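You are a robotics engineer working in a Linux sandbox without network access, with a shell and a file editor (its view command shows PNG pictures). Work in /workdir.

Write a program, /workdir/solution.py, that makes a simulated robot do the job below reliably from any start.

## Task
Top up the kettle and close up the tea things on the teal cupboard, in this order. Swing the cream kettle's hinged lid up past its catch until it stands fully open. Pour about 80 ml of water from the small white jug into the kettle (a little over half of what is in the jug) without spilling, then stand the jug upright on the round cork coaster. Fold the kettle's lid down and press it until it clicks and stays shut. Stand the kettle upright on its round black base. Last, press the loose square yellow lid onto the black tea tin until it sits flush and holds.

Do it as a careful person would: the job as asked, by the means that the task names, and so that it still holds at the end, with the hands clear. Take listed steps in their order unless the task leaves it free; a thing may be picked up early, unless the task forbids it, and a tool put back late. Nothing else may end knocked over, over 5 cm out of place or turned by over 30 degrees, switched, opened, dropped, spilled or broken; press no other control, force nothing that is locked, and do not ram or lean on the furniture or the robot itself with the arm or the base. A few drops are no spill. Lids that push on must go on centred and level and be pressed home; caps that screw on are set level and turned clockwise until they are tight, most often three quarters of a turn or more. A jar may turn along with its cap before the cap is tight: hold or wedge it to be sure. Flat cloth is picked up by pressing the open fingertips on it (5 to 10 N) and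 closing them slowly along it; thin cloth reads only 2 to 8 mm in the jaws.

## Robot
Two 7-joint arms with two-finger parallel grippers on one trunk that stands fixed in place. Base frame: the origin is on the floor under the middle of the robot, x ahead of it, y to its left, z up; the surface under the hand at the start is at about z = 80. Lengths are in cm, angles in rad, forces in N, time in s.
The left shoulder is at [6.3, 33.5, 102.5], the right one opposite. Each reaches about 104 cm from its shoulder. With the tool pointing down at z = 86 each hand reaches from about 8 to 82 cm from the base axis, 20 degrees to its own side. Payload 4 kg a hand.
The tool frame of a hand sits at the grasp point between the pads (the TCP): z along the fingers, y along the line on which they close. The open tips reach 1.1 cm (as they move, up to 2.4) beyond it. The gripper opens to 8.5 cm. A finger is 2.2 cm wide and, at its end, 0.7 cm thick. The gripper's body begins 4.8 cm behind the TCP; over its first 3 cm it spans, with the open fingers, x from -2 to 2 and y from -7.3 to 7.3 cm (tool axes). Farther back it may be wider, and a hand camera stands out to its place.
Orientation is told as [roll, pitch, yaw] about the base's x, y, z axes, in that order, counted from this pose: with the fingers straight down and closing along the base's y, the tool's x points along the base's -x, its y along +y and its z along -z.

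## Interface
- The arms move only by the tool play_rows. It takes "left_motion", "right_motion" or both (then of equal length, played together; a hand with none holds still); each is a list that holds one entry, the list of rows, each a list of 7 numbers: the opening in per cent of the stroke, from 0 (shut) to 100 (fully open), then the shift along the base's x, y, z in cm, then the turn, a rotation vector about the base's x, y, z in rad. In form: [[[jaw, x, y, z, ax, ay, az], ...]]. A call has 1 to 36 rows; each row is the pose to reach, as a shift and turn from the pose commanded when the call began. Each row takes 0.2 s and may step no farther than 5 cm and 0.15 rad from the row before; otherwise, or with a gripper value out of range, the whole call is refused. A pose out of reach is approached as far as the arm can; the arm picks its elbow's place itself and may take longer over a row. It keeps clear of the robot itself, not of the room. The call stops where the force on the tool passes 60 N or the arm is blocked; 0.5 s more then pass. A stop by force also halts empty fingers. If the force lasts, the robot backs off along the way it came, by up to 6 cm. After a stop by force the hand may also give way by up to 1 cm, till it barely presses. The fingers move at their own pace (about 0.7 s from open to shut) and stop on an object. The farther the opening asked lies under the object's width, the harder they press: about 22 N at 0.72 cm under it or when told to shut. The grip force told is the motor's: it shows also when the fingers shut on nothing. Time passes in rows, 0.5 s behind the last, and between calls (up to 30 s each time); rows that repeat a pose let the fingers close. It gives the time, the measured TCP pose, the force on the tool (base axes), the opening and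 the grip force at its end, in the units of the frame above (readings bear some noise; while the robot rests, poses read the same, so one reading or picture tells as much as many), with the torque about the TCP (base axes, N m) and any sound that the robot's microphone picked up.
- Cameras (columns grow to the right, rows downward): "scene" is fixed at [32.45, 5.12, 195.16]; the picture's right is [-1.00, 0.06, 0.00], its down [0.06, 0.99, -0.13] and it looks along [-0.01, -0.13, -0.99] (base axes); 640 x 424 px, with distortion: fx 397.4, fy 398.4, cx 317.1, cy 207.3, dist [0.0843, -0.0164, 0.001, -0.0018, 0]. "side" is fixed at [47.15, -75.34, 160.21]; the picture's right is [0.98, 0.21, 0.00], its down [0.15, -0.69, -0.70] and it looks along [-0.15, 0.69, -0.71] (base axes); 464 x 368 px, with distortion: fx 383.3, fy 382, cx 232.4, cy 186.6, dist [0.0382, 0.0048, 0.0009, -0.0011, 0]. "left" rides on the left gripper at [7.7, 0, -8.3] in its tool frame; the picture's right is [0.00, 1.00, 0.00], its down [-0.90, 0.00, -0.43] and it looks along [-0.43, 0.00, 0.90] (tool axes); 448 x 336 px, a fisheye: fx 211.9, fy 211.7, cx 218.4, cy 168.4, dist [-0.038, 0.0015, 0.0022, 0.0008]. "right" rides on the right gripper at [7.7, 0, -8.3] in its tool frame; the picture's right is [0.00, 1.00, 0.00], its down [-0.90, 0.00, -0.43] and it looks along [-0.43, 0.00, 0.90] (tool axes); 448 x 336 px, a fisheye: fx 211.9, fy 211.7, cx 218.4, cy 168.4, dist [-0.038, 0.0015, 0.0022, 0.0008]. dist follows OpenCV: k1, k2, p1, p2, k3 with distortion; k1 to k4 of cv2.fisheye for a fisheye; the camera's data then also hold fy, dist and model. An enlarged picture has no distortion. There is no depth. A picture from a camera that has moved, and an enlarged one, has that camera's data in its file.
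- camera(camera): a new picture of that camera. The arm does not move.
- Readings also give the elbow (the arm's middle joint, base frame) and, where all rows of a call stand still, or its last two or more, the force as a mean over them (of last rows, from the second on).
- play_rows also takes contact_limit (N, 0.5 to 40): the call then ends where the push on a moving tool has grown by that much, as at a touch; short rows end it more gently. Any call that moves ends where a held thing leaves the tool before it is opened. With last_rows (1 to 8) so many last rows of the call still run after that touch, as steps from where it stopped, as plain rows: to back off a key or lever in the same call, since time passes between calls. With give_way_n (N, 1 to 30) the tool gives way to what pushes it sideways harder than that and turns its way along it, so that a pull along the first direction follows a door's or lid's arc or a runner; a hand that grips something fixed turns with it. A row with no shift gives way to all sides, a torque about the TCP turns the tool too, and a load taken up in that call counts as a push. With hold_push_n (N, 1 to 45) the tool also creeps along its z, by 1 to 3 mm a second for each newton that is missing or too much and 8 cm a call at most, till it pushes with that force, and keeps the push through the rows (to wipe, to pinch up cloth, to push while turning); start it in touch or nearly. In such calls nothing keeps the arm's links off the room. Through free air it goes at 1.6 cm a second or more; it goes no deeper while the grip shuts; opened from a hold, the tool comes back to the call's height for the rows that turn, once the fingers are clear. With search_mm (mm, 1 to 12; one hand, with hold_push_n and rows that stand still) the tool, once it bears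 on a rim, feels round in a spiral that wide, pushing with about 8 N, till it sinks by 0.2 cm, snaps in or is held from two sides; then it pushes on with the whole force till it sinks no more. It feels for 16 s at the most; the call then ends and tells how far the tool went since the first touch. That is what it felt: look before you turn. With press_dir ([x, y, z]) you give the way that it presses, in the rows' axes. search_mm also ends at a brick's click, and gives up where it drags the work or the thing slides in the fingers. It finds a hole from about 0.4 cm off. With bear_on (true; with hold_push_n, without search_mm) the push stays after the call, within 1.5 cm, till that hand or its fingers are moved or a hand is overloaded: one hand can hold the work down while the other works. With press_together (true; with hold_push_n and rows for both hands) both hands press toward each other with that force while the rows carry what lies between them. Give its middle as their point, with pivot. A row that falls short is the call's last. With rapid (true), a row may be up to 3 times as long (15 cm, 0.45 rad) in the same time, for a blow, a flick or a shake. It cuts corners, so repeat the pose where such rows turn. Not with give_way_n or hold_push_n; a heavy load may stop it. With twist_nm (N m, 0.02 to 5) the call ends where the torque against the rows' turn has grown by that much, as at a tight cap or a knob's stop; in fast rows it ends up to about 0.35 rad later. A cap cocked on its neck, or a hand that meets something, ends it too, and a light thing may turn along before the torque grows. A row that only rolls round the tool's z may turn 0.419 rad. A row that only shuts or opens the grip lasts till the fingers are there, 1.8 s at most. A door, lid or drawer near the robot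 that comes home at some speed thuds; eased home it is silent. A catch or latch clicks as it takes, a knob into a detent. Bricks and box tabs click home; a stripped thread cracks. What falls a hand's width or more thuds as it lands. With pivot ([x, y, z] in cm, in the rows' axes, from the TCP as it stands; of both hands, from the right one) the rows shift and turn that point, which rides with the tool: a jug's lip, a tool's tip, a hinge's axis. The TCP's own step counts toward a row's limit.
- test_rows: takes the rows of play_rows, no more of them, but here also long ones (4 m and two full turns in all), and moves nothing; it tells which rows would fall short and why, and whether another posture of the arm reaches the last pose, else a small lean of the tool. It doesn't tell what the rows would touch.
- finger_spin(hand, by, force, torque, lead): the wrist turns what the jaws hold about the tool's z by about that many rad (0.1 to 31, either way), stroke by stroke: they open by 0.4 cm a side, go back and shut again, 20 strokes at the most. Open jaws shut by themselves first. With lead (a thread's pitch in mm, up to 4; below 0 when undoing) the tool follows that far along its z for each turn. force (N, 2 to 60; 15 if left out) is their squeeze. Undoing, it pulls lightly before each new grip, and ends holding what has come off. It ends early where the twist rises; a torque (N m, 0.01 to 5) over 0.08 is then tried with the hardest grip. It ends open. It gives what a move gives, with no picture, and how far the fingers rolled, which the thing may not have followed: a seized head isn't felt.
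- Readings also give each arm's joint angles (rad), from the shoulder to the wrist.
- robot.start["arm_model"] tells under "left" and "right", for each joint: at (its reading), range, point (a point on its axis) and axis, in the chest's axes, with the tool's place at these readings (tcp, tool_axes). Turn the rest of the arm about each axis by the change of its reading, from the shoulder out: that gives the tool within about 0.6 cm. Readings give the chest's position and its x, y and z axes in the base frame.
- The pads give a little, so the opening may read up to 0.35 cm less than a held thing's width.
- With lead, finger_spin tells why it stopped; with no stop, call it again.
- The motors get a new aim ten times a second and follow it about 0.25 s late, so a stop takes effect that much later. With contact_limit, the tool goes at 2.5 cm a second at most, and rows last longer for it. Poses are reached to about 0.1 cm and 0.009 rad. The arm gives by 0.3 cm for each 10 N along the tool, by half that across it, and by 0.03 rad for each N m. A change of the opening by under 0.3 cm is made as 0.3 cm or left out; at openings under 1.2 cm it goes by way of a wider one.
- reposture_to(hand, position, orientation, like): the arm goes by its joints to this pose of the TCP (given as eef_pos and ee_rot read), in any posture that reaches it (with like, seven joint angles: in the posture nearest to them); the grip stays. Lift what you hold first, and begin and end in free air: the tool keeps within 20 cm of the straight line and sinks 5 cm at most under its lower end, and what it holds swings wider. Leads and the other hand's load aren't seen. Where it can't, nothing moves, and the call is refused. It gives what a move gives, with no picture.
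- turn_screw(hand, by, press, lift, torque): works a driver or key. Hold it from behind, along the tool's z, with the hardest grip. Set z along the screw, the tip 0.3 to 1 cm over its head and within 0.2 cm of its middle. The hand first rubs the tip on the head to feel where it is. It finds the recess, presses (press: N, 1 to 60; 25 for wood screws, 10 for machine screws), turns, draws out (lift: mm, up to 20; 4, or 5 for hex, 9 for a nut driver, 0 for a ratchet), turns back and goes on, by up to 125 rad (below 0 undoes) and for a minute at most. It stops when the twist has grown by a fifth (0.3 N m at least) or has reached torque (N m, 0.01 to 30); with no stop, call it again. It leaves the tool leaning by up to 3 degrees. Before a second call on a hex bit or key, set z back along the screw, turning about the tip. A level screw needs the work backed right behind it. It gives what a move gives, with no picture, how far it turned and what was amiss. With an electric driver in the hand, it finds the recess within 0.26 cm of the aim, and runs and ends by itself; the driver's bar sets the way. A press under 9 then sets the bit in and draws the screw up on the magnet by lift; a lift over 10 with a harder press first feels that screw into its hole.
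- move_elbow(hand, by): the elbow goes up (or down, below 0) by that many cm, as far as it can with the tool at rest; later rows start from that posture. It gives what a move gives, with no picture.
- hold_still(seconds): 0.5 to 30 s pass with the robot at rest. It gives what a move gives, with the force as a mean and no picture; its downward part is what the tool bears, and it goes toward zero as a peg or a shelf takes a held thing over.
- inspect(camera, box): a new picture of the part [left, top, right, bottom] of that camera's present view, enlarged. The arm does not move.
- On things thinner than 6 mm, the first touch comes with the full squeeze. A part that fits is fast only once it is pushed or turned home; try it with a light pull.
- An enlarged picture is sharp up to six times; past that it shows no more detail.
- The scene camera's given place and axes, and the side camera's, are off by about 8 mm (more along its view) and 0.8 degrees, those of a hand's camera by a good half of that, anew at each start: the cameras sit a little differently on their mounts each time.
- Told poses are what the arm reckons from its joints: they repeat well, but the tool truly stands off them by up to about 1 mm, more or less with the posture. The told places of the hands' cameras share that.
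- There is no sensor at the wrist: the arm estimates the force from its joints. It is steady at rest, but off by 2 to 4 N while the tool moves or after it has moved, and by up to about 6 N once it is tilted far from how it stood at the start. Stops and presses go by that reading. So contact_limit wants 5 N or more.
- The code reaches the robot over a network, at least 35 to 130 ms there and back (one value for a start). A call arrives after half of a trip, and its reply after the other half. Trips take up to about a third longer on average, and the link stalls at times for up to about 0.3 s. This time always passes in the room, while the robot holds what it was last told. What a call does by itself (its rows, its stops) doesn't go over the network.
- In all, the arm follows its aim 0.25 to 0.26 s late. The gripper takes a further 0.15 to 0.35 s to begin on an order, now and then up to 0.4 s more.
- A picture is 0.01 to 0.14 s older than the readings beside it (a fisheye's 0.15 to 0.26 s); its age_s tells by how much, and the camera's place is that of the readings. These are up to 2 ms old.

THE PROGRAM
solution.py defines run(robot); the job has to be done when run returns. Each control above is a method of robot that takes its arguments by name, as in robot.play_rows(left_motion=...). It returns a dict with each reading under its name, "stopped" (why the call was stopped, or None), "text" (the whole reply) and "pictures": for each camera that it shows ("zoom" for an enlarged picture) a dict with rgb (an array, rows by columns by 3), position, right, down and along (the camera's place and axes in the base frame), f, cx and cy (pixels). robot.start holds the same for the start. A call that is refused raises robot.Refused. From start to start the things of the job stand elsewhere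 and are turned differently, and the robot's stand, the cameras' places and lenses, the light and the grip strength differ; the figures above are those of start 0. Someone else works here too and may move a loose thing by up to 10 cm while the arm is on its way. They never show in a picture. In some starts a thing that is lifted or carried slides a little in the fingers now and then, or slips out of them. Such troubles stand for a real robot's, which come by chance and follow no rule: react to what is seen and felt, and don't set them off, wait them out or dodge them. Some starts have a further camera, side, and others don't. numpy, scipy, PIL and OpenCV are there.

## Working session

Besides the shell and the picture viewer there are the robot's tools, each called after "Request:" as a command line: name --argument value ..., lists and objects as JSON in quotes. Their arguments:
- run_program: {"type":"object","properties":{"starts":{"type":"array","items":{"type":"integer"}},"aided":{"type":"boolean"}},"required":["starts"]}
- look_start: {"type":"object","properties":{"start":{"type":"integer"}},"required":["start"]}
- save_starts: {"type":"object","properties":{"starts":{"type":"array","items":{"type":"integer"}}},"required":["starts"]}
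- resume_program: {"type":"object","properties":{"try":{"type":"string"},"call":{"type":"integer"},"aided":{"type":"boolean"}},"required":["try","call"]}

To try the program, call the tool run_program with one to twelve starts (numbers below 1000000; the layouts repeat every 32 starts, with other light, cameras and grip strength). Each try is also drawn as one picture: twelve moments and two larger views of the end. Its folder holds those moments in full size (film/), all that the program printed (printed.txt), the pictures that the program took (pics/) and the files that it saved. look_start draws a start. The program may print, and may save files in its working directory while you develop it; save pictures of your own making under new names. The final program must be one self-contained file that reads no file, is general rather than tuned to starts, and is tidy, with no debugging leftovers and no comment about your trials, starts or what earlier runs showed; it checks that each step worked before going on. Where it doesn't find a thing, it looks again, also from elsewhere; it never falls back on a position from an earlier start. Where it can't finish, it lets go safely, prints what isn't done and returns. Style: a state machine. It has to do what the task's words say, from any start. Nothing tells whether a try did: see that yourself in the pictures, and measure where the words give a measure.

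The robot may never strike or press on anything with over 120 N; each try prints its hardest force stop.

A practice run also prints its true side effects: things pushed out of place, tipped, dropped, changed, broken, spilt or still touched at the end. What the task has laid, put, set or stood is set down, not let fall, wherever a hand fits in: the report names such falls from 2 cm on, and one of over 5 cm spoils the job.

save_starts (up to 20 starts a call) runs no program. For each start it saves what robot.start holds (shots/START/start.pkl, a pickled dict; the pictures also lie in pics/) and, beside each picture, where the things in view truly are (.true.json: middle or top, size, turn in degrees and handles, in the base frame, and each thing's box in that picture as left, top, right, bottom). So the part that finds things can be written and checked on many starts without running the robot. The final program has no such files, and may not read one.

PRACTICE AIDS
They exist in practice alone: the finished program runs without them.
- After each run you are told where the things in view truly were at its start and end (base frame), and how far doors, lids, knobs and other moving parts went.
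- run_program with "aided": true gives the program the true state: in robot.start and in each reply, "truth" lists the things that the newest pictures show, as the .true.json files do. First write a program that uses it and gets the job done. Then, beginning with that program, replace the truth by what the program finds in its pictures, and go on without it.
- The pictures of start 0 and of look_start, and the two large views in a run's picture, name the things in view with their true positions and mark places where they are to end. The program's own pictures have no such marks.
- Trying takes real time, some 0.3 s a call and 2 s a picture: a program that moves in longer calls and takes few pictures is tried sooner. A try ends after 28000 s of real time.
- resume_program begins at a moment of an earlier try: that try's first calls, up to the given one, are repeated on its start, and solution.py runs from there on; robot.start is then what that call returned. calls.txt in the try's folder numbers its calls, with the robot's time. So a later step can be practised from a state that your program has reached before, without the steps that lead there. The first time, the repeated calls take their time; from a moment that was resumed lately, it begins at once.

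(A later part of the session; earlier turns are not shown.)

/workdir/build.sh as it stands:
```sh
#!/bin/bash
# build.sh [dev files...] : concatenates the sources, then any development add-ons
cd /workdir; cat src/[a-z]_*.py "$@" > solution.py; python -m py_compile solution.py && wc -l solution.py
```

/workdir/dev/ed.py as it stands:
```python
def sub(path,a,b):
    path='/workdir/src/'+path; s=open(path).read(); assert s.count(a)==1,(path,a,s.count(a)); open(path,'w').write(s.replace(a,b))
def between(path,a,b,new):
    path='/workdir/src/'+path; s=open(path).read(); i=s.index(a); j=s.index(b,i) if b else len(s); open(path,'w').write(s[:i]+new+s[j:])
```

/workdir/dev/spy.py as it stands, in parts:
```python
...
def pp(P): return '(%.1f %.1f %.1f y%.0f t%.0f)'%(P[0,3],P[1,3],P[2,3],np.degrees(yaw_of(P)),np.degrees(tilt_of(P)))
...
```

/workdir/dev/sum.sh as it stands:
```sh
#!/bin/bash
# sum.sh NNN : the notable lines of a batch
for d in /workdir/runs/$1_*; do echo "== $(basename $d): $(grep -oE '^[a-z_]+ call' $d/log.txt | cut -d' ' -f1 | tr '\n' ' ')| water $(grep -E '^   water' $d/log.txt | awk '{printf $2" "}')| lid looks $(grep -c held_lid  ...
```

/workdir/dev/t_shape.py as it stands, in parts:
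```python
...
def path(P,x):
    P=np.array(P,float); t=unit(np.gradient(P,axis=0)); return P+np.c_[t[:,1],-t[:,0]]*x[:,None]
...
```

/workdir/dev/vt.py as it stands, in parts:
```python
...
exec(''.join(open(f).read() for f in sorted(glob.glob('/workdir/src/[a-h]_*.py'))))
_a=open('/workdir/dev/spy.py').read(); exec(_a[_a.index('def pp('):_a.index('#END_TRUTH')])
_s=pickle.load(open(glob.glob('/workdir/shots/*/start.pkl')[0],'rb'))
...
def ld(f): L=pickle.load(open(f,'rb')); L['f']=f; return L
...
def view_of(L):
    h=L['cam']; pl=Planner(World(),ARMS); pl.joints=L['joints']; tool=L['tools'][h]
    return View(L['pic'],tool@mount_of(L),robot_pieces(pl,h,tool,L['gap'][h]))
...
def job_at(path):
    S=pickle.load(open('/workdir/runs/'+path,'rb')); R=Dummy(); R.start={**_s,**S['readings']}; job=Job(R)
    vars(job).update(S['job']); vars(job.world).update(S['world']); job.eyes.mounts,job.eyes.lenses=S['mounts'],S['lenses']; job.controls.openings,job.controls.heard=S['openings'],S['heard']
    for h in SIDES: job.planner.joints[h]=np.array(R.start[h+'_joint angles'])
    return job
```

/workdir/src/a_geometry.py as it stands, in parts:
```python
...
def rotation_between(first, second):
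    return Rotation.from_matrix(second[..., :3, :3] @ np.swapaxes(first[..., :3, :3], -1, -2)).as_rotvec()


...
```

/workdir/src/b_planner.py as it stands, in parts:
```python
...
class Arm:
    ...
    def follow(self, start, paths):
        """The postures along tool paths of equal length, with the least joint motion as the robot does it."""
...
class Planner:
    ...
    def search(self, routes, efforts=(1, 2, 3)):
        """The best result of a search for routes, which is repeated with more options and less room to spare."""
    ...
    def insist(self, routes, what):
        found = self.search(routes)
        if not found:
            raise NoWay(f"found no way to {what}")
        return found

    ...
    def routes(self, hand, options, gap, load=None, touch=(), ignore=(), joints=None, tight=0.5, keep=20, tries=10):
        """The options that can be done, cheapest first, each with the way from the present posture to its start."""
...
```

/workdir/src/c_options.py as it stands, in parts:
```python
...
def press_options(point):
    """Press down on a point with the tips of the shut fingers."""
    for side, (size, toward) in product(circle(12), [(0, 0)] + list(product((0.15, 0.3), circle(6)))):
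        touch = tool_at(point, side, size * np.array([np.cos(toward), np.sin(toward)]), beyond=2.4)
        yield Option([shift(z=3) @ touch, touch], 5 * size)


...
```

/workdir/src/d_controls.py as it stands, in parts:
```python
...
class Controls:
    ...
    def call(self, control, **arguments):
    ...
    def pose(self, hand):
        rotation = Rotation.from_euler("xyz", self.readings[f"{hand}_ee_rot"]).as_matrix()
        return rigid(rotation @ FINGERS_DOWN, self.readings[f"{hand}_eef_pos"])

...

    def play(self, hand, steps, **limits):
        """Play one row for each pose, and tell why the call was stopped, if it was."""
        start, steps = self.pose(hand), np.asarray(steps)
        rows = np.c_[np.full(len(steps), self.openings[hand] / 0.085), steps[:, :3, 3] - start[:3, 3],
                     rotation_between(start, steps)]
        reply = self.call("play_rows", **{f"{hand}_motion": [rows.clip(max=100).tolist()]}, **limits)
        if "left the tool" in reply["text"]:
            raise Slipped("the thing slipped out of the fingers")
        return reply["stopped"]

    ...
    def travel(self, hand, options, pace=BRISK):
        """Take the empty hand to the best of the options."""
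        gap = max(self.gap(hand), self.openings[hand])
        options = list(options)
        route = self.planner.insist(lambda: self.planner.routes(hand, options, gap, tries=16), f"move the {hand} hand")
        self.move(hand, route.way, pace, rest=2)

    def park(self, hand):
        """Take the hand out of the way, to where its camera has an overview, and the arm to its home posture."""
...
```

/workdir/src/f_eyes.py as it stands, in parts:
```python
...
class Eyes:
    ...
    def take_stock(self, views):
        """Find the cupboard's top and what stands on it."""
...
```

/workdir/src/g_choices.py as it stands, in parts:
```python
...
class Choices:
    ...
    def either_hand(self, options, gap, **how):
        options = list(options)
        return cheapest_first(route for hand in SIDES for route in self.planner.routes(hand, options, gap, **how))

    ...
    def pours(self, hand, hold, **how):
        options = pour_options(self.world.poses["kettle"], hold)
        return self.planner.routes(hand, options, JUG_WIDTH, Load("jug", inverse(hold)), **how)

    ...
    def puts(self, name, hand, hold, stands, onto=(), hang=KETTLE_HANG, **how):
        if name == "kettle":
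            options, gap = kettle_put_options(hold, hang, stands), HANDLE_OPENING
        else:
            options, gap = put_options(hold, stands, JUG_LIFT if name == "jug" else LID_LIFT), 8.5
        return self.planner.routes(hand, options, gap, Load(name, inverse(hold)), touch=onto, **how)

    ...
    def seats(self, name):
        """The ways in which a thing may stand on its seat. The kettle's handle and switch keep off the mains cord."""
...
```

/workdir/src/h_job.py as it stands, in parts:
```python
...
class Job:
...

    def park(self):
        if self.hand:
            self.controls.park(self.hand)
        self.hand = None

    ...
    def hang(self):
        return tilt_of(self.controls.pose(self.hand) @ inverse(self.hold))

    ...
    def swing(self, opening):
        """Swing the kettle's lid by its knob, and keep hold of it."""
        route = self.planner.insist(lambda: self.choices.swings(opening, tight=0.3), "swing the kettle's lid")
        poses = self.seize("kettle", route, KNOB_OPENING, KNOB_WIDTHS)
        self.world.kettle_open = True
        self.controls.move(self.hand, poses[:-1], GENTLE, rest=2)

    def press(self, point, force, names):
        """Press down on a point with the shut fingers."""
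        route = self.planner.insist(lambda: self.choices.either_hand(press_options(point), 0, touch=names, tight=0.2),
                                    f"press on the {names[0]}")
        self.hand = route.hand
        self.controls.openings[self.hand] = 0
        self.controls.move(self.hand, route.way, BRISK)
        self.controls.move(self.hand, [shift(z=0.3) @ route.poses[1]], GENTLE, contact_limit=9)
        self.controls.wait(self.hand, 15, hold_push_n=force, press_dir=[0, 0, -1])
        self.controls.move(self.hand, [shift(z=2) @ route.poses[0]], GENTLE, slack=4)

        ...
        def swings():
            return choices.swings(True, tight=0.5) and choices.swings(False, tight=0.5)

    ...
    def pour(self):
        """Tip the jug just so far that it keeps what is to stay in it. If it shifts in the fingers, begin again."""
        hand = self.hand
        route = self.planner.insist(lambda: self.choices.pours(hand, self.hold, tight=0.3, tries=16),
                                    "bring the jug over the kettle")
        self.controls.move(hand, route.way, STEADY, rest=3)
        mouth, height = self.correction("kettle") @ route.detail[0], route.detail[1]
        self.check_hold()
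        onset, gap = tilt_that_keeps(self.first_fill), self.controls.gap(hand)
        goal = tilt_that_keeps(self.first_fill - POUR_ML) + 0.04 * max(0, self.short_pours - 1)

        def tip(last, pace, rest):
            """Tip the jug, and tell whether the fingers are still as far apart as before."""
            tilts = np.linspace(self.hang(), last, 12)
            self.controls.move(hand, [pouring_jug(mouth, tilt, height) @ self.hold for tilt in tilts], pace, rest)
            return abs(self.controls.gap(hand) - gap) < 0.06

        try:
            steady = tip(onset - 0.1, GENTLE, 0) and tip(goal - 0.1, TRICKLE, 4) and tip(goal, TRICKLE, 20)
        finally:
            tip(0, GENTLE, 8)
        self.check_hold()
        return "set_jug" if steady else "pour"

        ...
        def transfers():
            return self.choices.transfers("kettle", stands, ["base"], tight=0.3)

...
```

```bash
cd /workdir; python - <<'E'
import sys; sys.path.insert(0,'/workdir/dev')
from ed import *
between('d_controls.py','    def play(self','        if "left the tool"','''    def motion(self, hand, steps):
        """The argument that has one row for each pose."""
        start, steps = self.pose(hand), np.asarray(steps)
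        rows = np.c_[np.full(len(steps), self.openings[hand] / 0.085), steps[:, :3, 3] - start[:3, 3],
                     rotation_between(start, steps)]
        return {f"{hand}_motion": [rows.clip(max=100).tolist()]}

    def can_follow(self, route):
        """Whether the robot's own test finds a route in reach."""
        try:
            reply = self.robot.test_rows(**self.motion(route.hand, [*route.way, *route.poses[1:]]))
        except self.robot.Refused:
            return False
        return "would fall short" not in reply["text"]

    def play(self, hand, steps, **limits):
        """Play one row for each pose, and tell why the call was stopped, if it was."""
        reply = self.call("play_rows", **self.motion(hand, steps), **limits)
''')
H='h_job.py'
sub(H,'''    def park(self):
''','''    def plan(self, routes, what):
        """The best route of a search that the robot can follow."""
        return self.planner.insist(lambda: next(filter(self.controls.can_follow, routes()[:6]), None), what)

    def park(self):
''')
sub(H,'''        route = self.planner.insist(
            lambda: self.choices.puts(self.held, self.hand, self.hold, stands, onto, self.hang(), tight=tight),
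            f"set the {self.held} down")
''','''        route = self.plan(
            lambda: self.choices.puts(self.held, self.hand, self.hold, stands, onto, self.hang(), tight=tight),
            f"set the {self.held} down")
''')
sub(H,'''self.planner.insist(lambda: self.choices.swings(opening''','''self.plan(lambda: self.choices.swings(opening''')
sub(H,'''self.planner.insist(lambda: self.choices.either_hand(press_options(point), 0, touch=names, tight=0.2),
                                    f"press on the {names[0]}")''','''self.plan(lambda: self.choices.either_hand(press_options(point), 0, touch=names, tight=0.2),
                          f"press on the {names[0]}")''')
sub(H,'''self.planner.insist(lambda: self.choices.pours(hand, self.hold, tight=0.3, tries=16),
                                    "bring the jug over the kettle")''','''self.plan(lambda: self.choices.pours(hand, self.hold, tight=0.3, tries=16), "bring the jug to the kettle")''')
E
awk 'length>120{print FILENAME":"FNR": "$0}' src/*
cat > /tmp/a.py <<'E'
exec(open('/workdir/dev/vt.py').read())
job=job_at('036_start119/state085.pkl')
for k,keep in ((20,0),(20,1),(26,0),(30,0)):
    if not keep: job.world.poses={}
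    Ls=[ld(f'/workdir/runs/036_start119/pic{n:03d}_survey.pkl') for n in range(k,k+4)]; V=[view_of(L) for L in Ls]
    job.eyes.take_stock(V)
    print({n:pp(p) for n,p in job.world.poses.items()})
job=job_at('036_start110/state122.pkl'); c=job.choices
p=job.planner.search(lambda: c.transfers("lid", c.seats('lid'), ["tin"], tight=0.2)); print(p and (p[0].cost,p[1].cost))
E
python /tmp/a.py;  cat runs/036_start116/log.txt | sed -n 1,16p | cut -c1-170
```

```text
src/h_job.py:249:         route = self.plan(lambda: self.choices.pours(hand, self.hold, tight=0.3, tries=16), "bring the jug to the kettle")
{'kettle': '(46.2 -15.1 80.0 y0 t0)', 'base': '(38.0 -38.5 80.0 y102 t0)', 'lid': '(46.3 22.2 80.0 y90 t0)', 'coaster': '(34.8 18.4 80.0 y47 t0)', 'tin': '(55.0 8.5 80.0 y84 t0)', 'jug': '(30.7 -9.0 80.0 y139 t0)', 'plug': '(68.2 -51.3 97.4 y0 t0)', 'clutter': '(0.0 0.0 80.0 y0 t0)'}
{'kettle': '(46.2 -15.1 80.0 y1 t0)', 'base': '(38.0 -38.5 80.0 y108 t0)', 'lid': '(46.3 22.2 80.0 y90 t0)', 'coaster': '(34.8 18.4 80.0 y47 t0)', 'tin': '(55.0 8.5 80.0 y84 t0)', 'jug': '(30.7 -9.0 80.0 y139 t0)', 'plug': '(68.2 -51.3 97.4 y0 t0)', 'clutter': '(0.0 0.0 80.0 y0 t0)'}
{'kettle': '(46.2 -15.1 80.0 y0 t0)', 'base': '(38.0 -38.5 80.0 y102 t0)', 'lid': '(46.3 22.2 80.0 y90 t0)', 'coaster': '(34.8 18.4 80.0 y72 t0)', 'tin': '(55.0 8.5 80.0 y174 t0)', 'jug': '(30.6 -9.0 80.0 y139 t0)', 'plug': '(68.2 -51.3 97.4 y0 t0)', 'clutter': '(0.0 0.0 80.0 y0 t0)'}
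{'kettle': '(46.2 -15.1 80.0 y0 t0)', 'base': '(38.0 -38.5 80.0 y102 t0)', 'lid': '(46.3 22.2 80.0 y90 t0)', 'coaster': '(34.9 18.4 80.0 y6 t0)', 'tin': '(55.1 8.4 80.0 y174 t0)', 'jug': '(30.7 -8.9 80.0 y139 t0)', 'plug': '(68.2 -51.3 97.4 y0 t0)', 'clutter': '(0.0 0.0 80.0 y0 t0)'}
(np.float64(0.9181855723914113), np.float64(3.8795098912593318))
survey call 0 t0
arrange call 23 t42
   008 l study_jug (32.2 2.5 80.0 y-44 t0) s0.99/95 err [0.01 0.08 0.  ] y1 true tilt 0
   water 140
   009 l study_kettle (52.8 -1.3 80.0 y95 t0) s0.95/84 err [0.07 0.08 0.  ] y0 true tilt 0
   010 r correction_jug (32.2 2.5 80.0 y-45 t0) s1.00/77 err [0.02 0.03 0.  ] y0 true tilt 0
   011 r held_jug (31.8 2.5 80.0 y-43 t2) moved 2.2/2 gap 6.19 s1.00/63 err [-0.03  0.02 -0.1 ] y-0 true tilt 2
  TROUBLE the jug has slid in the fingers
recover call 38 t94
survey call 44 t110
arrange call 58 t131
   016 l study_jug (32.1 2.6 80.0 y-45 t0) s0.97/73 err [-0.05  0.02  0.  ] y0 true tilt 0
   017 l study_kettle (52.8 -1.3 80.0 y95 t0) s0.93/83 err [0.03 0.07 0.  ] y0 true tilt 0
   018 r correction_jug (32.1 2.5 80.0 y-45 t0) s1.00/77 err [ 0.02 -0.05  0.  ] y-0 true tilt 0
   019 r held_jug (32.1 2.5 81.8 y-44 t0) moved 0.2/1 gap 6.17 s0.93/68 err [ 0.02 -0.01 -0.11] y1 true tilt 0
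   020 r held_jug (30.4 5.0 82.0 y-150 t0) moved 0.0/0 gap 6.17 s0.98/62 err [ 0.12  0.01 -0.11] y-0 true tilt 1
```

```bash
cd /workdir; python - <<'E'
import sys; sys.path.insert(0,'/workdir/dev')
from ed import *
sub('h_job.py','"bring the jug to the kettle")','"pour from the jug")')
E
./build.sh dev/spy.py
```

```text
1835 solution.py
```

Request:
run_program --starts '[110,119,120,121,122,123,124,125,126,127]' --aided true

```text
start 110: the program ran to its end; ended at 432 s after 195 calls; force stops 0; side effects: none; picture: runs/038_start110/film.png
truly, at the start (base frame, cm): kettle lid middle [45.3, -14.6, 99.9], turned to -0.0 degrees (shut 0.0, open 82.0); milk jug middle [31.5, 3.7, 85.0], turned 143.0 degrees; kettle middle [42.5, -14.5, 89.8], turned -179.0 degrees; coaster middle [48.7, 4.0, 80.3], turned 5.0 degrees; electric kettle base top [45.1, -43.1, 81.7], turned 91.0 degrees; tea tin middle [62.9, 19.0, 85.6], turned 75.0 degrees; kettle switch middle [39.9, -4.9, 82.2], turned to -0.0 degrees (shut 0.0, open 14.0); lid middle [46.0, 27.0, 80.9], turned 0.0 degrees
truly, at the end (base frame, cm): kettle lid middle [45.3, -43.5, 101.5], turned to -0.0 degrees (shut 0.0, open 82.0); milk jug middle [47.1, 4.4, 85.6], turned 172.0 degrees; kettle middle [44.7, -46.2, 91.4], turned -101.0 degrees; coaster middle [48.7, 4.0, 80.3], turned 5.0 degrees; electric kettle base top [45.1, -43.1, 81.7], turned 91.0 degrees; tea tin middle [62.9, 18.9, 85.6], turned 75.0 degrees; kettle switch middle [34.7, -46.7, 83.8], turned to 0.0 degrees (shut 0.0, open 14.0); kettle plug middle [66.8, -46.0, 98.0], turned -90.0 degrees; kettle cord middle [56.2, -40.4, 86.4]; teaspoon middle [35.0, 37.0, 80.7], turned 10.0 degrees; kettle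 base middle [45.1, -43.1, 81.1], turned 1.0 degrees; dial middle [57.0, 38.0, 84.8], turned to 0.0 degrees (shut 0.0, open 355.0); kitchen timer middle [57.0, 38.0, 81.7], turned -90.0 degrees; teapot middle [39.6, 75.0, 91.9], turned 0.0 degrees; lid middle [62.9, 18.9, 90.7], turned -105.0 degrees
truly, parts that move: kettle lid turns from 0 (shut) to 82 (open) degrees: -0 at the start, -0 to 82 on the way, -0 at the end; kettle switch turns from 0 (shut) to 14 (open) degrees: -0 at the start, -0 to -0 on the way, 0 at the end; dial turns from 0 (shut) to 355 (open) degrees: 0 at the start, 0 to 0 on the way, 0 at the end; left tea cupboard door turns from 0 (shut) to 108 (open) degrees: 0 at the start, 0 to 0 on the way, 0 at the end

start 119: the program ran to its end; ended at 410 s after 179 calls; force stops 0; side effects: none; picture: runs/038_start119/film.png
truly, at the start (base frame, cm): kettle lid middle [46.3, -14.9, 99.9], turned to -0.0 degrees (shut 0.0, open 82.0); milk jug middle [40.1, 0.8, 85.0], turned -11.0 degrees; kettle middle [49.1, -15.0, 89.8], turned 0.0 degrees; coaster middle [34.6, 18.4, 80.3], turned -79.0 degrees; electric kettle base top [37.7, -38.7, 81.7], turned -2.0 degrees; tea tin middle [54.7, 8.6, 85.6], turned 174.0 degrees; lid middle [46.0, 22.0, 80.9], turned 0.0 degrees; kettle switch middle [51.5, -24.7, 82.2], turned to -0.0 degrees (shut 0.0, open 14.0); kettle base middle [37.7, -38.7, 81.1], turned -92.0 degrees
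truly, at the end (base frame, cm): kettle lid middle [38.1, -38.7, 101.5], turned to -0.0 degrees (shut 0.0, open 82.0); milk jug middle [36.3, 17.5, 85.6], turned -27.0 degrees; kettle middle [37.4, -41.4, 91.4], turned -102.0 degrees; coaster middle [34.6, 18.4, 80.3], turned -79.0 degrees; electric kettle base top [37.7, -38.7, 81.7], turned -2.0 degrees; tea tin middle [54.8, 8.5, 85.6], turned 174.0 degrees; kettle switch middle [27.5, -41.8, 83.8], turned to 0.0 degrees (shut 0.0, open 14.0); kettle plug middle [66.8, -51.0, 98.0], turned -90.0 degrees; kettle base middle [37.7, -38.7, 81.1], turned -92.0 degrees; kettle cord middle [57.4, -45.7, 85.6]; teaspoon middle [35.0, 32.0, 80.7], turned 10.0 degrees; teapot middle [39.6, 70.0, 91.9], turned 0.0 degrees; dial middle [57.0, 33.0, 84.8], turned to 0.0 degrees (shut 0.0, open 355.0); kitchen timer middle [57.0, 33.0, 81.7], turned -90.0 degrees
truly, parts that move: kettle lid turns from 0 (shut) to 82 (open) degrees: -0 at the start, -0 to 82 on the way, -0 at the end; kettle switch turns from 0 (shut) to 14 (open) degrees: -0 at the start, -0 to -0 on the way, 0 at the end; dial turns from 0 (shut) to 355 (open) degrees: 0 at the start, 0 to 0 on the way, 0 at the end; left tea cupboard door turns from 0 (shut) to 108 (open) degrees: 0 at the start, 0 to 0 on the way, 0 at the end

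start 120: the program ran to its end; ended at 521 s after 224 calls; force stops 0; side effects: none; picture: runs/038_start120/film.png
truly, at the start (base frame, cm): kettle lid middle [49.5, -6.6, 99.9], turned to -0.0 degrees (shut 0.0, open 82.0); milk jug middle [42.3, 14.2, 85.0], turned 100.0 degrees; kettle middle [52.0, -5.4, 89.8], turned 27.0 degrees; coaster middle [33.1, 30.5, 80.3], turned -57.0 degrees; electric kettle base top [51.7, -35.2, 81.7], turned -106.0 degrees; tea tin middle [62.3, 26.4, 85.6], turned -109.0 degrees; lid middle [46.0, 32.0, 80.9], turned 0.0 degrees
truly, at the end (base frame, cm): kettle lid middle [51.8, -35.6, 101.5], turned to -0.0 degrees (shut 0.0, open 82.0); milk jug middle [31.4, 30.7, 85.6], turned 170.0 degrees; kettle middle [51.8, -38.4, 91.4], turned -90.0 degrees; coaster middle [33.1, 30.5, 80.3], turned -57.0 degrees; electric kettle base top [51.7, -35.2, 81.7], turned -106.0 degrees; tea tin middle [62.4, 26.4, 85.6], turned -109.0 degrees; kettle switch middle [42.1, -40.8, 83.8], turned to 0.0 degrees (shut 0.0, open 14.0); kettle plug middle [66.8, -41.0, 98.0], turned -90.0 degrees; kettle cord middle [56.8, -45.0, 87.0]; teaspoon middle [35.0, 42.0, 80.7], turned 10.0 degrees; dial middle [57.0, 43.0, 84.8], turned to 0.0 degrees (shut 0.0, open 355.0); lid middle [62.4, 26.4, 90.7], turned 70.0 degrees; kettle base middle [51.7, -35.2, 81.1], turned 164.0 degrees; kitchen timer middle [57.0, 43.0, 81.7], turned -90.0 degrees
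truly, parts that move: kettle lid turns from 0 (shut) to 82 (open) degrees: -0 at the start, -0 to 82 on the way, -0 at the end; dial turns from 0 (shut) to 355 (open) degrees: 0 at the start, 0 to 0 on the way, 0 at the end; kettle switch turns from 0 (shut) to 14 (open) degrees: -0 at the start, -0 to -0 on the way, 0 at the end; left tea cupboard door turns from 0 (shut) to 108 (open) degrees: 0 at the start, 0 to 0 on the way, 0 at the end

start 121: the program ran to its end; ended at 1309 s after 670 calls; force stops 0; side effects: tea tin tipped; tea tin was pushed out of place; picture: runs/038_start121/film.png
truly, at the start (base frame, cm): kettle lid middle [54.3, -8.5, 99.9], turned to -0.0 degrees (shut 0.0, open 82.0); milk jug middle [33.2, 10.4, 85.0], turned 173.0 degrees; kettle middle [57.1, -8.5, 89.8], turned 2.0 degrees; coaster middle [31.5, 25.4, 80.3], turned -30.0 degrees; electric kettle base top [52.0, -34.6, 81.7], turned 63.0 degrees; tea tin middle [62.4, 18.4, 85.6], turned -108.0 degrees
truly, at the end (base frame, cm): kettle lid middle [52.0, -34.9, 101.5], turned to -0.0 degrees (shut 0.0, open 82.0); milk jug middle [29.7, 25.2, 85.6], turned -172.0 degrees; kettle middle [51.0, -37.5, 91.4], turned -110.0 degrees; coaster middle [31.5, 25.4, 80.3], turned -30.0 degrees; electric kettle base top [52.0, -34.6, 81.7], turned 63.0 degrees; tea tin middle [54.4, 9.3, 83.7], turned 88.0 degrees; kettle switch middle [41.1, -36.4, 83.8], turned to 0.0 degrees (shut 0.0, open 14.0); kettle plug middle [66.8, -46.0, 98.0], turned -90.0 degrees; teaspoon middle [35.0, 37.0, 80.7], turned 10.0 degrees; dial middle [57.0, 38.0, 84.8], turned to 0.0 degrees (shut 0.0, open 355.0); kettle base middle [52.0, -34.6, 81.1], turned -27.0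 degrees; kettle cord middle [61.9, -35.7, 86.4]; kitchen timer middle [57.0, 38.0, 81.7], turned -90.0 degrees; teapot middle [39.6, 75.0, 91.9], turned 0.0 degrees
truly, parts that move: kettle lid turns from 0 (shut) to 82 (open) degrees: -0 at the start, -0 to 82 on the way, -0 at the end; dial turns from 0 (shut) to 355 (open) degrees: 0 at the start, 0 to 0 on the way, 0 at the end; kettle switch turns from 0 (shut) to 14 (open) degrees: 0 at the start, 0 to 0 on the way, 0 at the end; left tea cupboard door turns from 0 (shut) to 108 (open) degrees: 0 at the start, 0 to 0 on the way, 0 at the end
set_lid: the yellow lid does not go down over the tin
set_lid: the yellow lid does not go down over the tin
set_lid: the yellow lid does not go down over the tin
recover: the thing slipped out of the fingers
set_lid: found no way to carry the yellow lid
set_lid: found no way to carry the yellow lid
set_lid: found no way to carry the yellow lid
set_lid: found no way to carry the yellow lid
Not done: pressing the lid onto the tin; the last check

start 122: the program ran to its end; ended at 400 s after 180 calls; force stops 0; side effects: none; picture: runs/038_start122/film.png
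truly, at the start (base frame, cm): kettle lid middle [46.3, -9.9, 99.9], turned to -0.0 degrees (shut 0.0, open 82.0); milk jug middle [43.3, 7.2, 85.0], turned -150.0 degrees; kettle middle [49.1, -10.0, 89.8], turned 0.0 degrees; coaster middle [33.9, 24.0, 80.3], turned 82.0 degrees; electric kettle base top [42.7, -29.8, 81.7], turned -89.0 degrees; tea tin middle [57.9, 8.2, 85.6], turned -86.0 degrees; kettle switch middle [51.5, -19.7, 82.2], turned to -0.0 degrees (shut 0.0, open 14.0); lid middle [46.0, 27.0, 80.9], turned 0.0 degrees; kettle base middle [42.7, -29.8, 81.1], turned -179.0 degrees
truly, at the end (base frame, cm): kettle lid middle [43.0, -29.7, 101.5], turned to -0.0 degrees (shut 0.0, open 82.0); milk jug middle [35.6, 23.1, 85.6], turned -27.0 degrees; kettle middle [42.2, -32.4, 91.4], turned -105.0 degrees; coaster middle [33.9, 24.0, 80.3], turned 82.0 degrees; electric kettle base top [42.7, -29.8, 81.7], turned -89.0 degrees; tea tin middle [58.0, 8.2, 85.6], turned -86.0 degrees; kettle plug middle [66.8, -46.0, 98.0], turned -90.0 degrees; kettle cord middle [54.6, -43.2, 86.6]; kettle switch middle [32.2, -32.1, 83.8], turned to 0.0 degrees (shut 0.0, open 14.0); teaspoon middle [35.0, 37.0, 80.7], turned 10.0 degrees; dial middle [57.0, 38.0, 84.8], turned to 0.0 degrees (shut 0.0, open 355.0); kettle base middle [42.7, -29.8, 81.1], turned -179.0 degrees; kitchen timer middle [57.0, 38.0, 81.7], turned -90.0 degrees; teapot middle [39.6, 75.0, 91.9], turned 0.0 degrees
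truly, parts that move: kettle lid turns from 0 (shut) to 82 (open) degrees: -0 at the start, -0 to 82 on the way, -0 at the end; kettle switch turns from 0 (shut) to 14 (open) degrees: -0 at the start, -0 to -0 on the way, 0 at the end; dial turns from 0 (shut) to 355 (open) degrees: 0 at the start, 0 to 0 on the way, 0 at the end; left tea cupboard door turns from 0 (shut) to 108 (open) degrees: 0 at the start, 0 to 0 on the way, 0 at the end

start 123: the program ran to its end; ended at 545 s after 236 calls; force stops 0; side effects: none; picture: runs/038_start123/film.png
truly, at the start (base frame, cm): kettle lid middle [45.2, -3.3, 99.9], turned to -0.0 degrees (shut 0.0, open 82.0); milk jug middle [38.3, 13.5, 85.0], turned 149.0 degrees; kettle middle [42.4, -3.5, 89.8], turned -175.0 degrees; coaster middle [31.6, 28.5, 80.3], turned -90.0 degrees; electric kettle base top [51.9, -29.6, 81.7], turned -90.0 degrees; tea tin middle [57.9, 17.6, 85.6], turned 101.0 degrees; kettle switch middle [39.2, 6.0, 82.2], turned to -0.0 degrees (shut 0.0, open 14.0); lid middle [46.0, 32.0, 80.9], turned 0.0 degrees
truly, at the end (base frame, cm): kettle lid middle [51.9, -29.9, 101.5], turned to -0.0 degrees (shut 0.0, open 82.0); milk jug middle [30.7, 30.1, 85.6], turned 122.0 degrees; kettle middle [50.2, -32.1, 91.4], turned -126.0 degrees; coaster middle [31.6, 28.5, 80.3], turned -90.0 degrees; electric kettle base top [51.9, -29.6, 81.7], turned -90.0 degrees; tea tin middle [58.0, 17.6, 85.6], turned 102.0 degrees; kettle plug middle [66.8, -41.0, 98.0], turned -90.0 degrees; kettle switch middle [41.0, -28.3, 83.8], turned to 0.0 degrees (shut 0.0, open 14.0); teaspoon middle [35.0, 42.0, 80.7], turned 10.0 degrees; kettle cord middle [58.2, -43.7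, 86.4]; dial middle [57.0, 43.0, 84.8], turned to 0.0 degrees (shut 0.0, open 355.0); kitchen timer middle [57.0, 43.0, 81.7], turned -90.0 degrees; kettle base middle [51.9, -29.6, 81.1], turned 180.0 degrees; lid middle [58.0, 17.6, 90.7], turned 12.0 degrees
truly, parts that move: kettle lid turns from 0 (shut) to 82 (open) degrees: -0 at the start, -0 to 82 on the way, -0 at the end; kettle switch turns from 0 (shut) to 14 (open) degrees: -0 at the start, -0 to -0 on the way, 0 at the end; dial turns from 0 (shut) to 355 (open) degrees: 0 at the start, 0 to 0 on the way, 0 at the end; right tea cupboard door turns from 0 (shut) to 108 (open) degrees: 0 at the start, 0 to 0 on the way, 0 at the end; left tea cupboard door turns from 0 (shut) to 108 (open) degrees: 0 at the start, 0 to 0 on the way, 0 at the end
move_kettle: the thing slipped out of the fingers

start 124: the program ran to its end; ended at 399 s after 179 calls; force stops 0; side effects: none; picture: runs/038_start124/film.png
truly, at the start (base frame, cm): kettle lid middle [51.6, -24.0, 99.9], turned to -0.0 degrees (shut 0.0, open 82.0); milk jug middle [36.9, -5.2, 85.0], turned 16.0 degrees; kettle middle [54.4, -23.4, 89.8], turned 13.0 degrees; coaster middle [33.2, 20.2, 80.3], turned 35.0 degrees; electric kettle base top [46.2, -45.8, 81.7], turned 10.0 degrees; tea tin middle [52.0, 9.9, 85.6], turned -25.0 degrees; lid middle [46.0, 22.0, 80.9], turned 0.0 degrees; kettle plug middle [66.8, -51.0, 98.0], turned -90.0 degrees; kettle switch middle [58.8, -32.3, 82.2], turned to -0.0 degrees (shut 0.0, open 14.0); kettle base middle [46.2, -45.8, 81.1], turned -80.0 degrees
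truly, at the end (base frame, cm): kettle lid middle [46.4, -46.2, 101.5], turned to -0.0 degrees (shut 0.0, open 82.0); milk jug middle [31.8, 21.5, 85.6], turned 134.0 degrees; kettle middle [46.6, -49.0, 91.4], turned -84.0 degrees; coaster middle [33.2, 20.2, 80.3], turned 35.0 degrees; electric kettle base top [46.2, -45.8, 81.7], turned 9.0 degrees; tea tin middle [52.1, 9.8, 85.6], turned -25.0 degrees; kettle switch middle [37.2, -52.3, 83.8], turned to 0.0 degrees (shut 0.0, open 14.0); kettle plug middle [66.8, -51.0, 98.0], turned -90.0 degrees; kettle base middle [46.2, -45.8, 81.1], turned -81.0 degrees; teaspoon middle [35.0, 32.0, 80.7], turned 10.0 degrees; teapot middle [39.6, 70.0, 91.9], turned 0.0 degrees; dial middle [57.0, 33.0, 84.8], turned to 0.0 degrees (shut 0.0, open 355.0); kitchen timer middle [57.0, 33.0, 81.7], turned -90.0 degrees; kettle cord middle [62.8, -50.2, 84.4]; lid middle [52.1, 9.8, 90.7], turned -25.0 degrees
truly, parts that move: kettle lid turns from 0 (shut) to 82 (open) degrees: -0 at the start, -0 to 82 on the way, -0 at the end; kettle switch turns from 0 (shut) to 14 (open) degrees: -0 at the start, -0 to -0 on the way, 0 at the end; dial turns from 0 (shut) to 355 (open) degrees: 0 at the start, 0 to 0 on the way, 0 at the end; right tea cupboard door turns from 0 (shut) to 108 (open) degrees: 0 at the start, 0 to 0 on the way, 0 at the end; left tea cupboard door turns from 0 (shut) to 108 (open) degrees: 0 at the start, 0 to 0 on the way, 0 at the end

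start 125: the program ran to its end; ended at 466 s after 192 calls; force stops 0; side effects: none; picture: runs/038_start125/film.png
truly, at the start (base frame, cm): kettle lid middle [62.0, -7.5, 99.9], turned to -0.0 degrees (shut 0.0, open 82.0); milk jug middle [56.5, 16.8, 85.0], turned 145.0 degrees; kettle middle [59.3, -6.5, 89.8], turned 160.0 degrees; coaster middle [40.0, 19.2, 80.3], turned -126.0 degrees; electric kettle base top [56.9, -36.2, 81.7], turned -99.0 degrees; tea tin middle [64.8, 32.2, 85.6], turned 84.0 degrees
truly, at the end (base frame, cm): kettle lid middle [57.1, -36.6, 101.5], turned to -0.0 degrees (shut 0.0, open 82.0); milk jug middle [41.7, 18.4, 85.6], turned -32.0 degrees; kettle middle [56.5, -39.3, 91.4], turned -102.0 degrees; coaster middle [40.0, 19.2, 80.3], turned -126.0 degrees; electric kettle base top [56.9, -36.2, 81.7], turned -99.0 degrees; tea tin middle [64.8, 32.2, 85.6], turned 84.0 degrees; kettle switch middle [46.5, -39.7, 83.8], turned to 0.0 degrees (shut 0.0, open 14.0); teaspoon middle [40.0, 42.0, 80.7], turned 10.0 degrees; kettle plug middle [71.8, -41.0, 98.0], turned -90.0 degrees; kettle cord middle [62.3, -45.8, 87.4]; lid middle [64.8, 32.2, 90.7], turned -96.0 degrees; dial middle [62.0, 43.0, 84.8], turned to 0.0 degrees (shut 0.0, open 355.0); kettle base middle [56.9, -36.2, 81.1], turned 171.0 degrees; kitchen timer middle [62.0, 43.0, 81.7], turned -90.0 degrees
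truly, parts that move: kettle lid turns from 0 (shut) to 82 (open) degrees: -0 at the start, -0 to 82 on the way, -0 at the end; dial turns from 0 (shut) to 355 (open) degrees: 0 at the start, 0 to 0 on the way, 0 at the end; kettle switch turns from 0 (shut) to 14 (open) degrees: -0 at the start, -0 to -0 on the way, 0 at the end; left tea cupboard door turns from 0 (shut) to 108 (open) degrees: 0 at the start, 0 to 0 on the way, 0 at the end

start 126: the program ran to its end; ended at 464 s after 190 calls; force stops 0; side effects: none; picture: runs/038_start126/film.png
truly, at the start (base frame, cm): kettle lid middle [35.0, -10.1, 99.9], turned to -0.0 degrees (shut 0.0, open 82.0); milk jug middle [46.4, 6.0, 85.0], turned -88.0 degrees; kettle middle [37.8, -10.3, 89.8], turned -4.0 degrees; coaster middle [33.4, 22.8, 80.3], turned -107.0 degrees; electric kettle base top [42.0, -36.5, 81.7], turned -20.0 degrees; tea tin middle [56.7, 28.3, 85.6], turned 83.0 degrees; kettle switch middle [39.6, -20.1, 82.2], turned to -0.0 degrees (shut 0.0, open 14.0); lid middle [46.0, 27.0, 80.9], turned 0.0 degrees
truly, at the end (base frame, cm): kettle lid middle [42.0, -37.0, 101.5], turned to -0.0 degrees (shut 0.0, open 82.0); milk jug middle [32.0, 24.0, 85.6], turned 138.0 degrees; kettle middle [41.8, -39.8, 91.4], turned -93.0 degrees; coaster middle [33.4, 22.8, 80.3], turned -107.0 degrees; electric kettle base top [42.0, -36.5, 81.7], turned -20.0 degrees; tea tin middle [56.8, 28.2, 85.6], turned 83.0 degrees; kettle switch middle [32.0, -41.7, 83.8], turned to 0.0 degrees (shut 0.0, open 14.0); kettle plug middle [66.8, -46.0, 98.0], turned -90.0 degrees; lid middle [56.8, 28.2, 90.8], turned -8.0 degrees; teaspoon middle [35.0, 37.0, 80.7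], turned 10.0 degrees; kettle base middle [42.0, -36.5, 81.1], turned -110.0 degrees; dial middle [57.0, 38.0, 84.8], turned to 0.0 degrees (shut 0.0, open 355.0); kettle cord middle [59.8, -45.7, 84.7]; kitchen timer middle [57.0, 38.0, 81.7], turned -90.0 degrees; teapot middle [39.6, 75.0, 91.9], turned 0.0 degrees
truly, parts that move: kettle lid turns from 0 (shut) to 82 (open) degrees: -0 at the start, -0 to 82 on the way, -0 at the end; kettle switch turns from 0 (shut) to 14 (open) degrees: -0 at the start, -0 to -0 on the way, 0 at the end; dial turns from 0 (shut) to 355 (open) degrees: 0 at the start, 0 to 0 on the way, 0 at the end; left tea cupboard door turns from 0 (shut) to 108 (open) degrees: 0 at the start, 0 to 0 on the way, 0 at the end

start 127: the program ran to its end; ended at 410 s after 185 calls; force stops 0; side effects: none; picture: runs/038_start127/film.png
truly, at the start (base frame, cm): kettle lid middle [54.6, -7.3, 99.9], turned to -0.0 degrees (shut 0.0, open 82.0); milk jug middle [31.2, -0.5, 85.0], turned 86.0 degrees; kettle middle [57.4, -7.7, 89.8], turned -7.0 degrees; coaster middle [31.9, 25.2, 80.3], turned -162.0 degrees; electric kettle base top [55.9, -38.2, 81.7], turned 76.0 degrees; tea tin middle [48.5, 16.8, 85.6], turned 26.0 degrees; lid middle [46.0, 27.0, 80.9], turned 0.0 degrees
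truly, at the end (base frame, cm): kettle lid middle [56.2, -38.7, 101.5], turned to -0.0 degrees (shut 0.0, open 82.0); milk jug middle [30.5, 26.4, 85.6], turned 135.0 degrees; kettle middle [56.2, -41.4, 91.4], turned -88.0 degrees; coaster middle [31.9, 25.2, 80.3], turned -162.0 degrees; electric kettle base top [55.9, -38.2, 81.7], turned 76.0 degrees; tea tin middle [48.5, 16.8, 85.6], turned 26.0 degrees; kettle switch middle [46.7, -44.2, 83.8], turned to 0.0 degrees (shut 0.0, open 14.0); kettle plug middle [66.8, -46.0, 98.0], turned -90.0 degrees; teaspoon middle [35.0, 37.0, 80.7], turned 10.0 degrees; dial middle [57.0, 38.0, 84.8], turned to 0.0 degrees (shut 0.0, open 355.0); lid middle [48.5, 16.8, 90.7], turned 25.0 degrees; kitchen timer middle [57.0, 38.0, 81.7], turned -90.0 degrees; kettle base middle [55.9, -38.2, 81.1], turned -14.0 degrees; kettle cord middle [63.5, -36.2, 86.0]; teapot middle [39.6, 75.0, 91.9], turned 0.0 degrees
truly, parts that move: kettle lid turns from 0 (shut) to 82 (open) degrees: -0 at the start, -0 to 82 on the way, -0 at the end; dial turns from 0 (shut) to 355 (open) degrees: 0 at the start, 0 to 0 on the way, 0 at the end; kettle switch turns from 0 (shut) to 14 (open) degrees: -0 at the start, -0 to -0 on the way, 0 at the end; left tea cupboard door turns from 0 (shut) to 108 (open) degrees: 0 at the start, 0 to 0 on the way, 0 at the end
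```

```bash
cd /workdir; dev/sum.sh 038 | grep -v "^set_lid\|^arrange\|^pour:\|^Not" | cut -c1-220 | grep -v "held_lid" | head -40; grep -A42 -m1 "set_lid call" runs/038_start121/log.txt | cut -c1-150
```

```text
== 038_start110: survey arrange arrange open_lid take_jug pour set_jug check_jug close_lid move_kettle check_kettle set_lid press_lid review | water 140 58 | lid looks 9
== 038_start119: survey arrange arrange open_lid take_jug pour set_jug check_jug close_lid move_kettle check_kettle set_lid press_lid review | water 140 59 | lid looks 3
== 038_start120: survey arrange arrange open_lid take_jug pour set_jug check_jug arrange take_jug pour set_jug check_jug close_lid move_kettle check_kettle set_lid press_lid review | water 142 178 57 | lid looks 4
== 038_start121: survey arrange arrange open_lid take_jug pour pour set_jug check_jug set_jug check_jug close_lid move_kettle check_kettle set_lid recover survey set_lid recover survey set_lid recover recover survey set_
   032 l held_jug (31.8 25.6 82.2 y-167 t2) moved 0.5/2 gap 6.14 s0.94/69 err [ 0.11 -0.18  0.44] y5 true tilt 2 !!
  TROUBLE the yellow lid does not go down over the tin
  TROUBLE the yellow lid does not go down over the tin
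  TROUBLE the yellow lid does not go down over the tin
     ~ 567 stopped in row 13 (left hand): the held thing left the tool; the commanded pose is now the measured one
  TROUBLE the thing slipped out of the fingers
   152 l study_lid (31.7 23.8 80.0 y139 t0) s0.48/52 err [-26.01  20.09  -3.2 ] y43 true tilt 90 !!
  TROUBLE found no way to carry the yellow lid
   157 l study_lid (31.7 23.8 80.0 y52 t0) s0.43/53 err [-25.98  20.11  -3.2 ] y-44 true tilt 90 !!
  TROUBLE found no way to carry the yellow lid
   162 l study_lid (31.4 23.8 80.0 y44 t0) s0.43/49 err [-26.27  20.06  -3.2 ] y38 true tilt 90 !!
  TROUBLE found no way to carry the yellow lid
   167 l study_lid (31.7 23.8 80.0 y52 t0) s0.45/54 err [-25.95  20.12  -3.2 ] y-44 true tilt 90 !!
  TROUBLE found no way to carry the yellow lid
== 038_start122: survey arrange arrange open_lid take_jug pour set_jug check_jug close_lid move_kettle check_kettle set_lid press_lid review | water 139 57 | lid looks 3
== 038_start123: survey arrange arrange open_lid take_jug pour set_jug check_jug set_jug check_jug close_lid move_kettle recover survey check_kettle move_kettle check_kettle set_lid press_lid review | water 140 60 60 | l
     ~ 137 stopped in row 9 (right hand): the held thing left the tool; the commanded pose is now the measured one
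  TROUBLE the thing slipped out of the fingers
   059 l study_lid (58.0 17.4 89.6 y13 t4) s0.96/71 err [-0.03 -0.19 -0.22] y1 true tilt 0 !!
move_kettle: the thing slipped out of the fingers
== 038_start124: survey arrange arrange open_lid take_jug pour set_jug check_jug close_lid move_kettle check_kettle set_lid press_lid review | water 140 59 | lid looks 3
== 038_start125: survey arrange arrange arrange open_lid take_jug pour set_jug check_jug close_lid move_kettle check_kettle set_lid press_lid review | water 140 64 | lid looks 3
== 038_start126: survey arrange arrange arrange open_lid take_jug pour set_jug check_jug close_lid move_kettle check_kettle set_lid press_lid review | water 139 57 | lid looks 3
== 038_start127: survey arrange arrange open_lid take_jug pour set_jug check_jug close_lid move_kettle check_kettle set_lid press_lid review | water 139 57 | lid looks 3
set_lid call 167 t419
   047 l study_lid (46.3 27.1 80.0 y90 t0) s0.63/92 err [0.27 0.06 0.  ] y0 true tilt 0
   048 l study_tin (62.4 18.5 80.0 y162 t0) s0.61/64 err [0.   0.1  0.03] y0 true tilt 0
   049 l correction_lid (46.1 27.3 80.0 y89 t0) s0.52/88 err [0.15 0.27 0.  ] y-1 true tilt 0
   050 l held_lid (46.2 26.8 83.4 y90 t1) moved 0.6/1 gap 8.18 s0.99/67 err [ 0.05 -0.18  0.55] y1 true tilt 0
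   051 l correction_tin (62.6 18.5 80.0 y162 t0) s1.00/17 err [0.17 0.07 0.03] y0 true tilt 0
   052 l held_lid (62.4 18.6 93.1 y-18 t0) moved 0.0/0 gap 8.18 s0.97/68 err [-0.08  0.06  0.53] y0 true tilt 0
     ~ 187 stopped in row 7 (left hand): the force on the tool changed by as much as was asked; the commanded pose now lies on the row's line, as far 
   053 l held_lid (62.5 18.5 91.8 y-18 t1) moved 0.0/1 gap 8.18 s0.97/66 err [-0.14  0.05  0.52] y0 true tilt 0
     ~ 191 stopped in row 6 (left hand): the force on the tool changed by as much as was asked; the commanded pose now lies on the row's line, as far 
   054 l held_lid (62.5 18.5 91.8 y-18 t1) moved 0.0/1 gap 8.18 s0.97/67 err [-0.12  0.04  0.54] y0 true tilt 0
     ~ 195 stopped in row 11 (left hand): the force on the tool changed by as much as was asked; the commanded pose now lies on the row's line, as far
   055 l held_lid (62.5 18.4 91.3 y-18 t11) moved 0.0/11 gap 8.18 s0.98/70 err [-0.02  0.06  0.52] y0 true tilt 9
     ~ 199 stopped in row 8 (left hand): the force on the tool changed by as much as was asked; the commanded pose now lies on the row's line, as far 
   056 l held_lid (62.6 18.6 91.8 y-18 t2) moved 0.0/2 gap 8.18 s0.97/70 err [-0.07  0.06  0.48] y0 true tilt 0
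     ~ 203 stopped in row 7 (left hand): the force on the tool changed by as much as was asked; the commanded pose now lies on the row's line, as far 
   057 l held_lid (62.7 18.5 91.7 y-18 t2) moved 0.0/2 gap 8.18 s0.97/69 err [-0.14  0.04  0.45] y0 true tilt 0
     ~ 207 stopped in row 14 (left hand): the force on the tool changed by as much as was asked; the commanded pose now lies on the row's line, as far
   058 l held_lid (62.4 18.3 90.9 y-18 t11) moved 0.1/12 gap 8.18 s0.92/63 err [-0.08 -0.02  0.4 ] y-0 true tilt 12
     ~ 211 stopped in row 9 (left hand): the force on the tool changed by as much as was asked; the commanded pose now lies on the row's line, as far 
   059 l held_lid (62.5 18.7 91.6 y-18 t0) moved 0.0/0 gap 8.18 s0.94/64 err [-0.21  0.08  0.31] y0 true tilt 0
     ~ 215 stopped in row 7 (left hand): the force on the tool changed by as much as was asked; the commanded pose now lies on the row's line, as far 
   060 l held_lid (62.7 18.3 91.6 y-18 t0) moved 0.0/0 gap 8.18 s0.93/65 err [-0.24 -0.    0.38] y0 true tilt 1
     ~ 219 stopped in row 8 (left hand): the force on the tool changed by as much as was asked; the commanded pose now lies on the row's line, as far 
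   061 l held_lid (62.7 18.5 91.6 y-18 t0) moved 0.1/0 gap 8.18 s0.91/66 err [-0.32  0.12  0.32] y0 true tilt 0
     ~ 223 stopped in row 7 (left hand): the force on the tool changed by as much as was asked; the commanded pose now lies on the row's line, as far 
   062 l held_lid (62.4 18.5 91.6 y-18 t1) moved 0.1/1 gap 8.18 s0.94/64 err [-0.19  0.02  0.34] y0 true tilt 0
     ~ 227 stopped in row 8 (left hand): the force on the tool changed by as much as was asked; the commanded pose now lies on the row's line, as far 
   063 l held_lid (62.5 18.2 91.6 y-18 t0) moved 0.0/0 gap 8.18 s0.95/62 err [-0.16  0.07  0.33] y0 true tilt 1
     ~ 231 stopped in row 7 (left hand): the force on the tool changed by as much as was asked; the commanded pose now lies on the row's line, as far 
   064 l held_lid (62.4 18.7 91.4 y-18 t4) moved 0.3/4 gap 8.18 s0.95/60 err [-0.31  0.13  0.11] y0 true tilt 1 !!
     ~ 235 stopped in row 9 (left hand): the force on the tool changed by as much as was asked; the commanded pose now lies on the row's line, as far 
   065 l held_lid (62.8 18.3 91.7 y-18 t1) moved 0.2/1 gap 8.18 s0.96/59 err [-0.38  0.12  0.31] y0 true tilt 2
     ~ 239 stopped in row 7 (left hand): the force on the tool changed by as much as was asked; the commanded pose now lies on the row's line, as far 
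   066 l held_lid (62.2 18.4 91.6 y-18 t0) moved 0.0/0 gap 8.18 s0.97/62 err [-0.28  0.09  0.32] y0 true tilt 0
     ~ 243 stopped in row 6 (left hand): the force on the tool changed by as much as was asked; the commanded pose now lies on the row's line, as far 
   067 l held_lid (62.3 18.6 91.7 y-18 t0) moved 0.0/0 gap 8.18 s0.97/61 err [-0.38  0.11  0.35] y0 true tilt 0
     ~ 247 stopped in row 7 (left hand): the force on the tool changed by as much as was asked; the commanded pose now lies on the row's line, as far 
   068 l held_lid (62.4 18.3 91.6 y-18 t0) moved 0.0/0 gap 8.18 s0.97/60 err [-0.32  0.07  0.33] y0 true tilt 0
     ~ 251 stopped in row 6 (left hand): the force on the tool changed by as much as was asked; the commanded pose now lies on the row's line, as far 
   069 l held_lid (62.5 18.7 91.7 y-18 t0) moved 0.0/0 gap 8.18 s0.97/60 err [-0.34  0.13  0.35] y0 true tilt 0
     ~ 255 stopped in row 7 (left hand): the force on the tool changed by as much as was asked; the commanded pose now lies on the row's line, as far 
   070 l held_lid (62.6 18.3 91.6 y-18 t0) moved 0.1/0 gap 8.18 s0.94/63 err [-0.38  0.18  0.32] y0 true tilt 0
```

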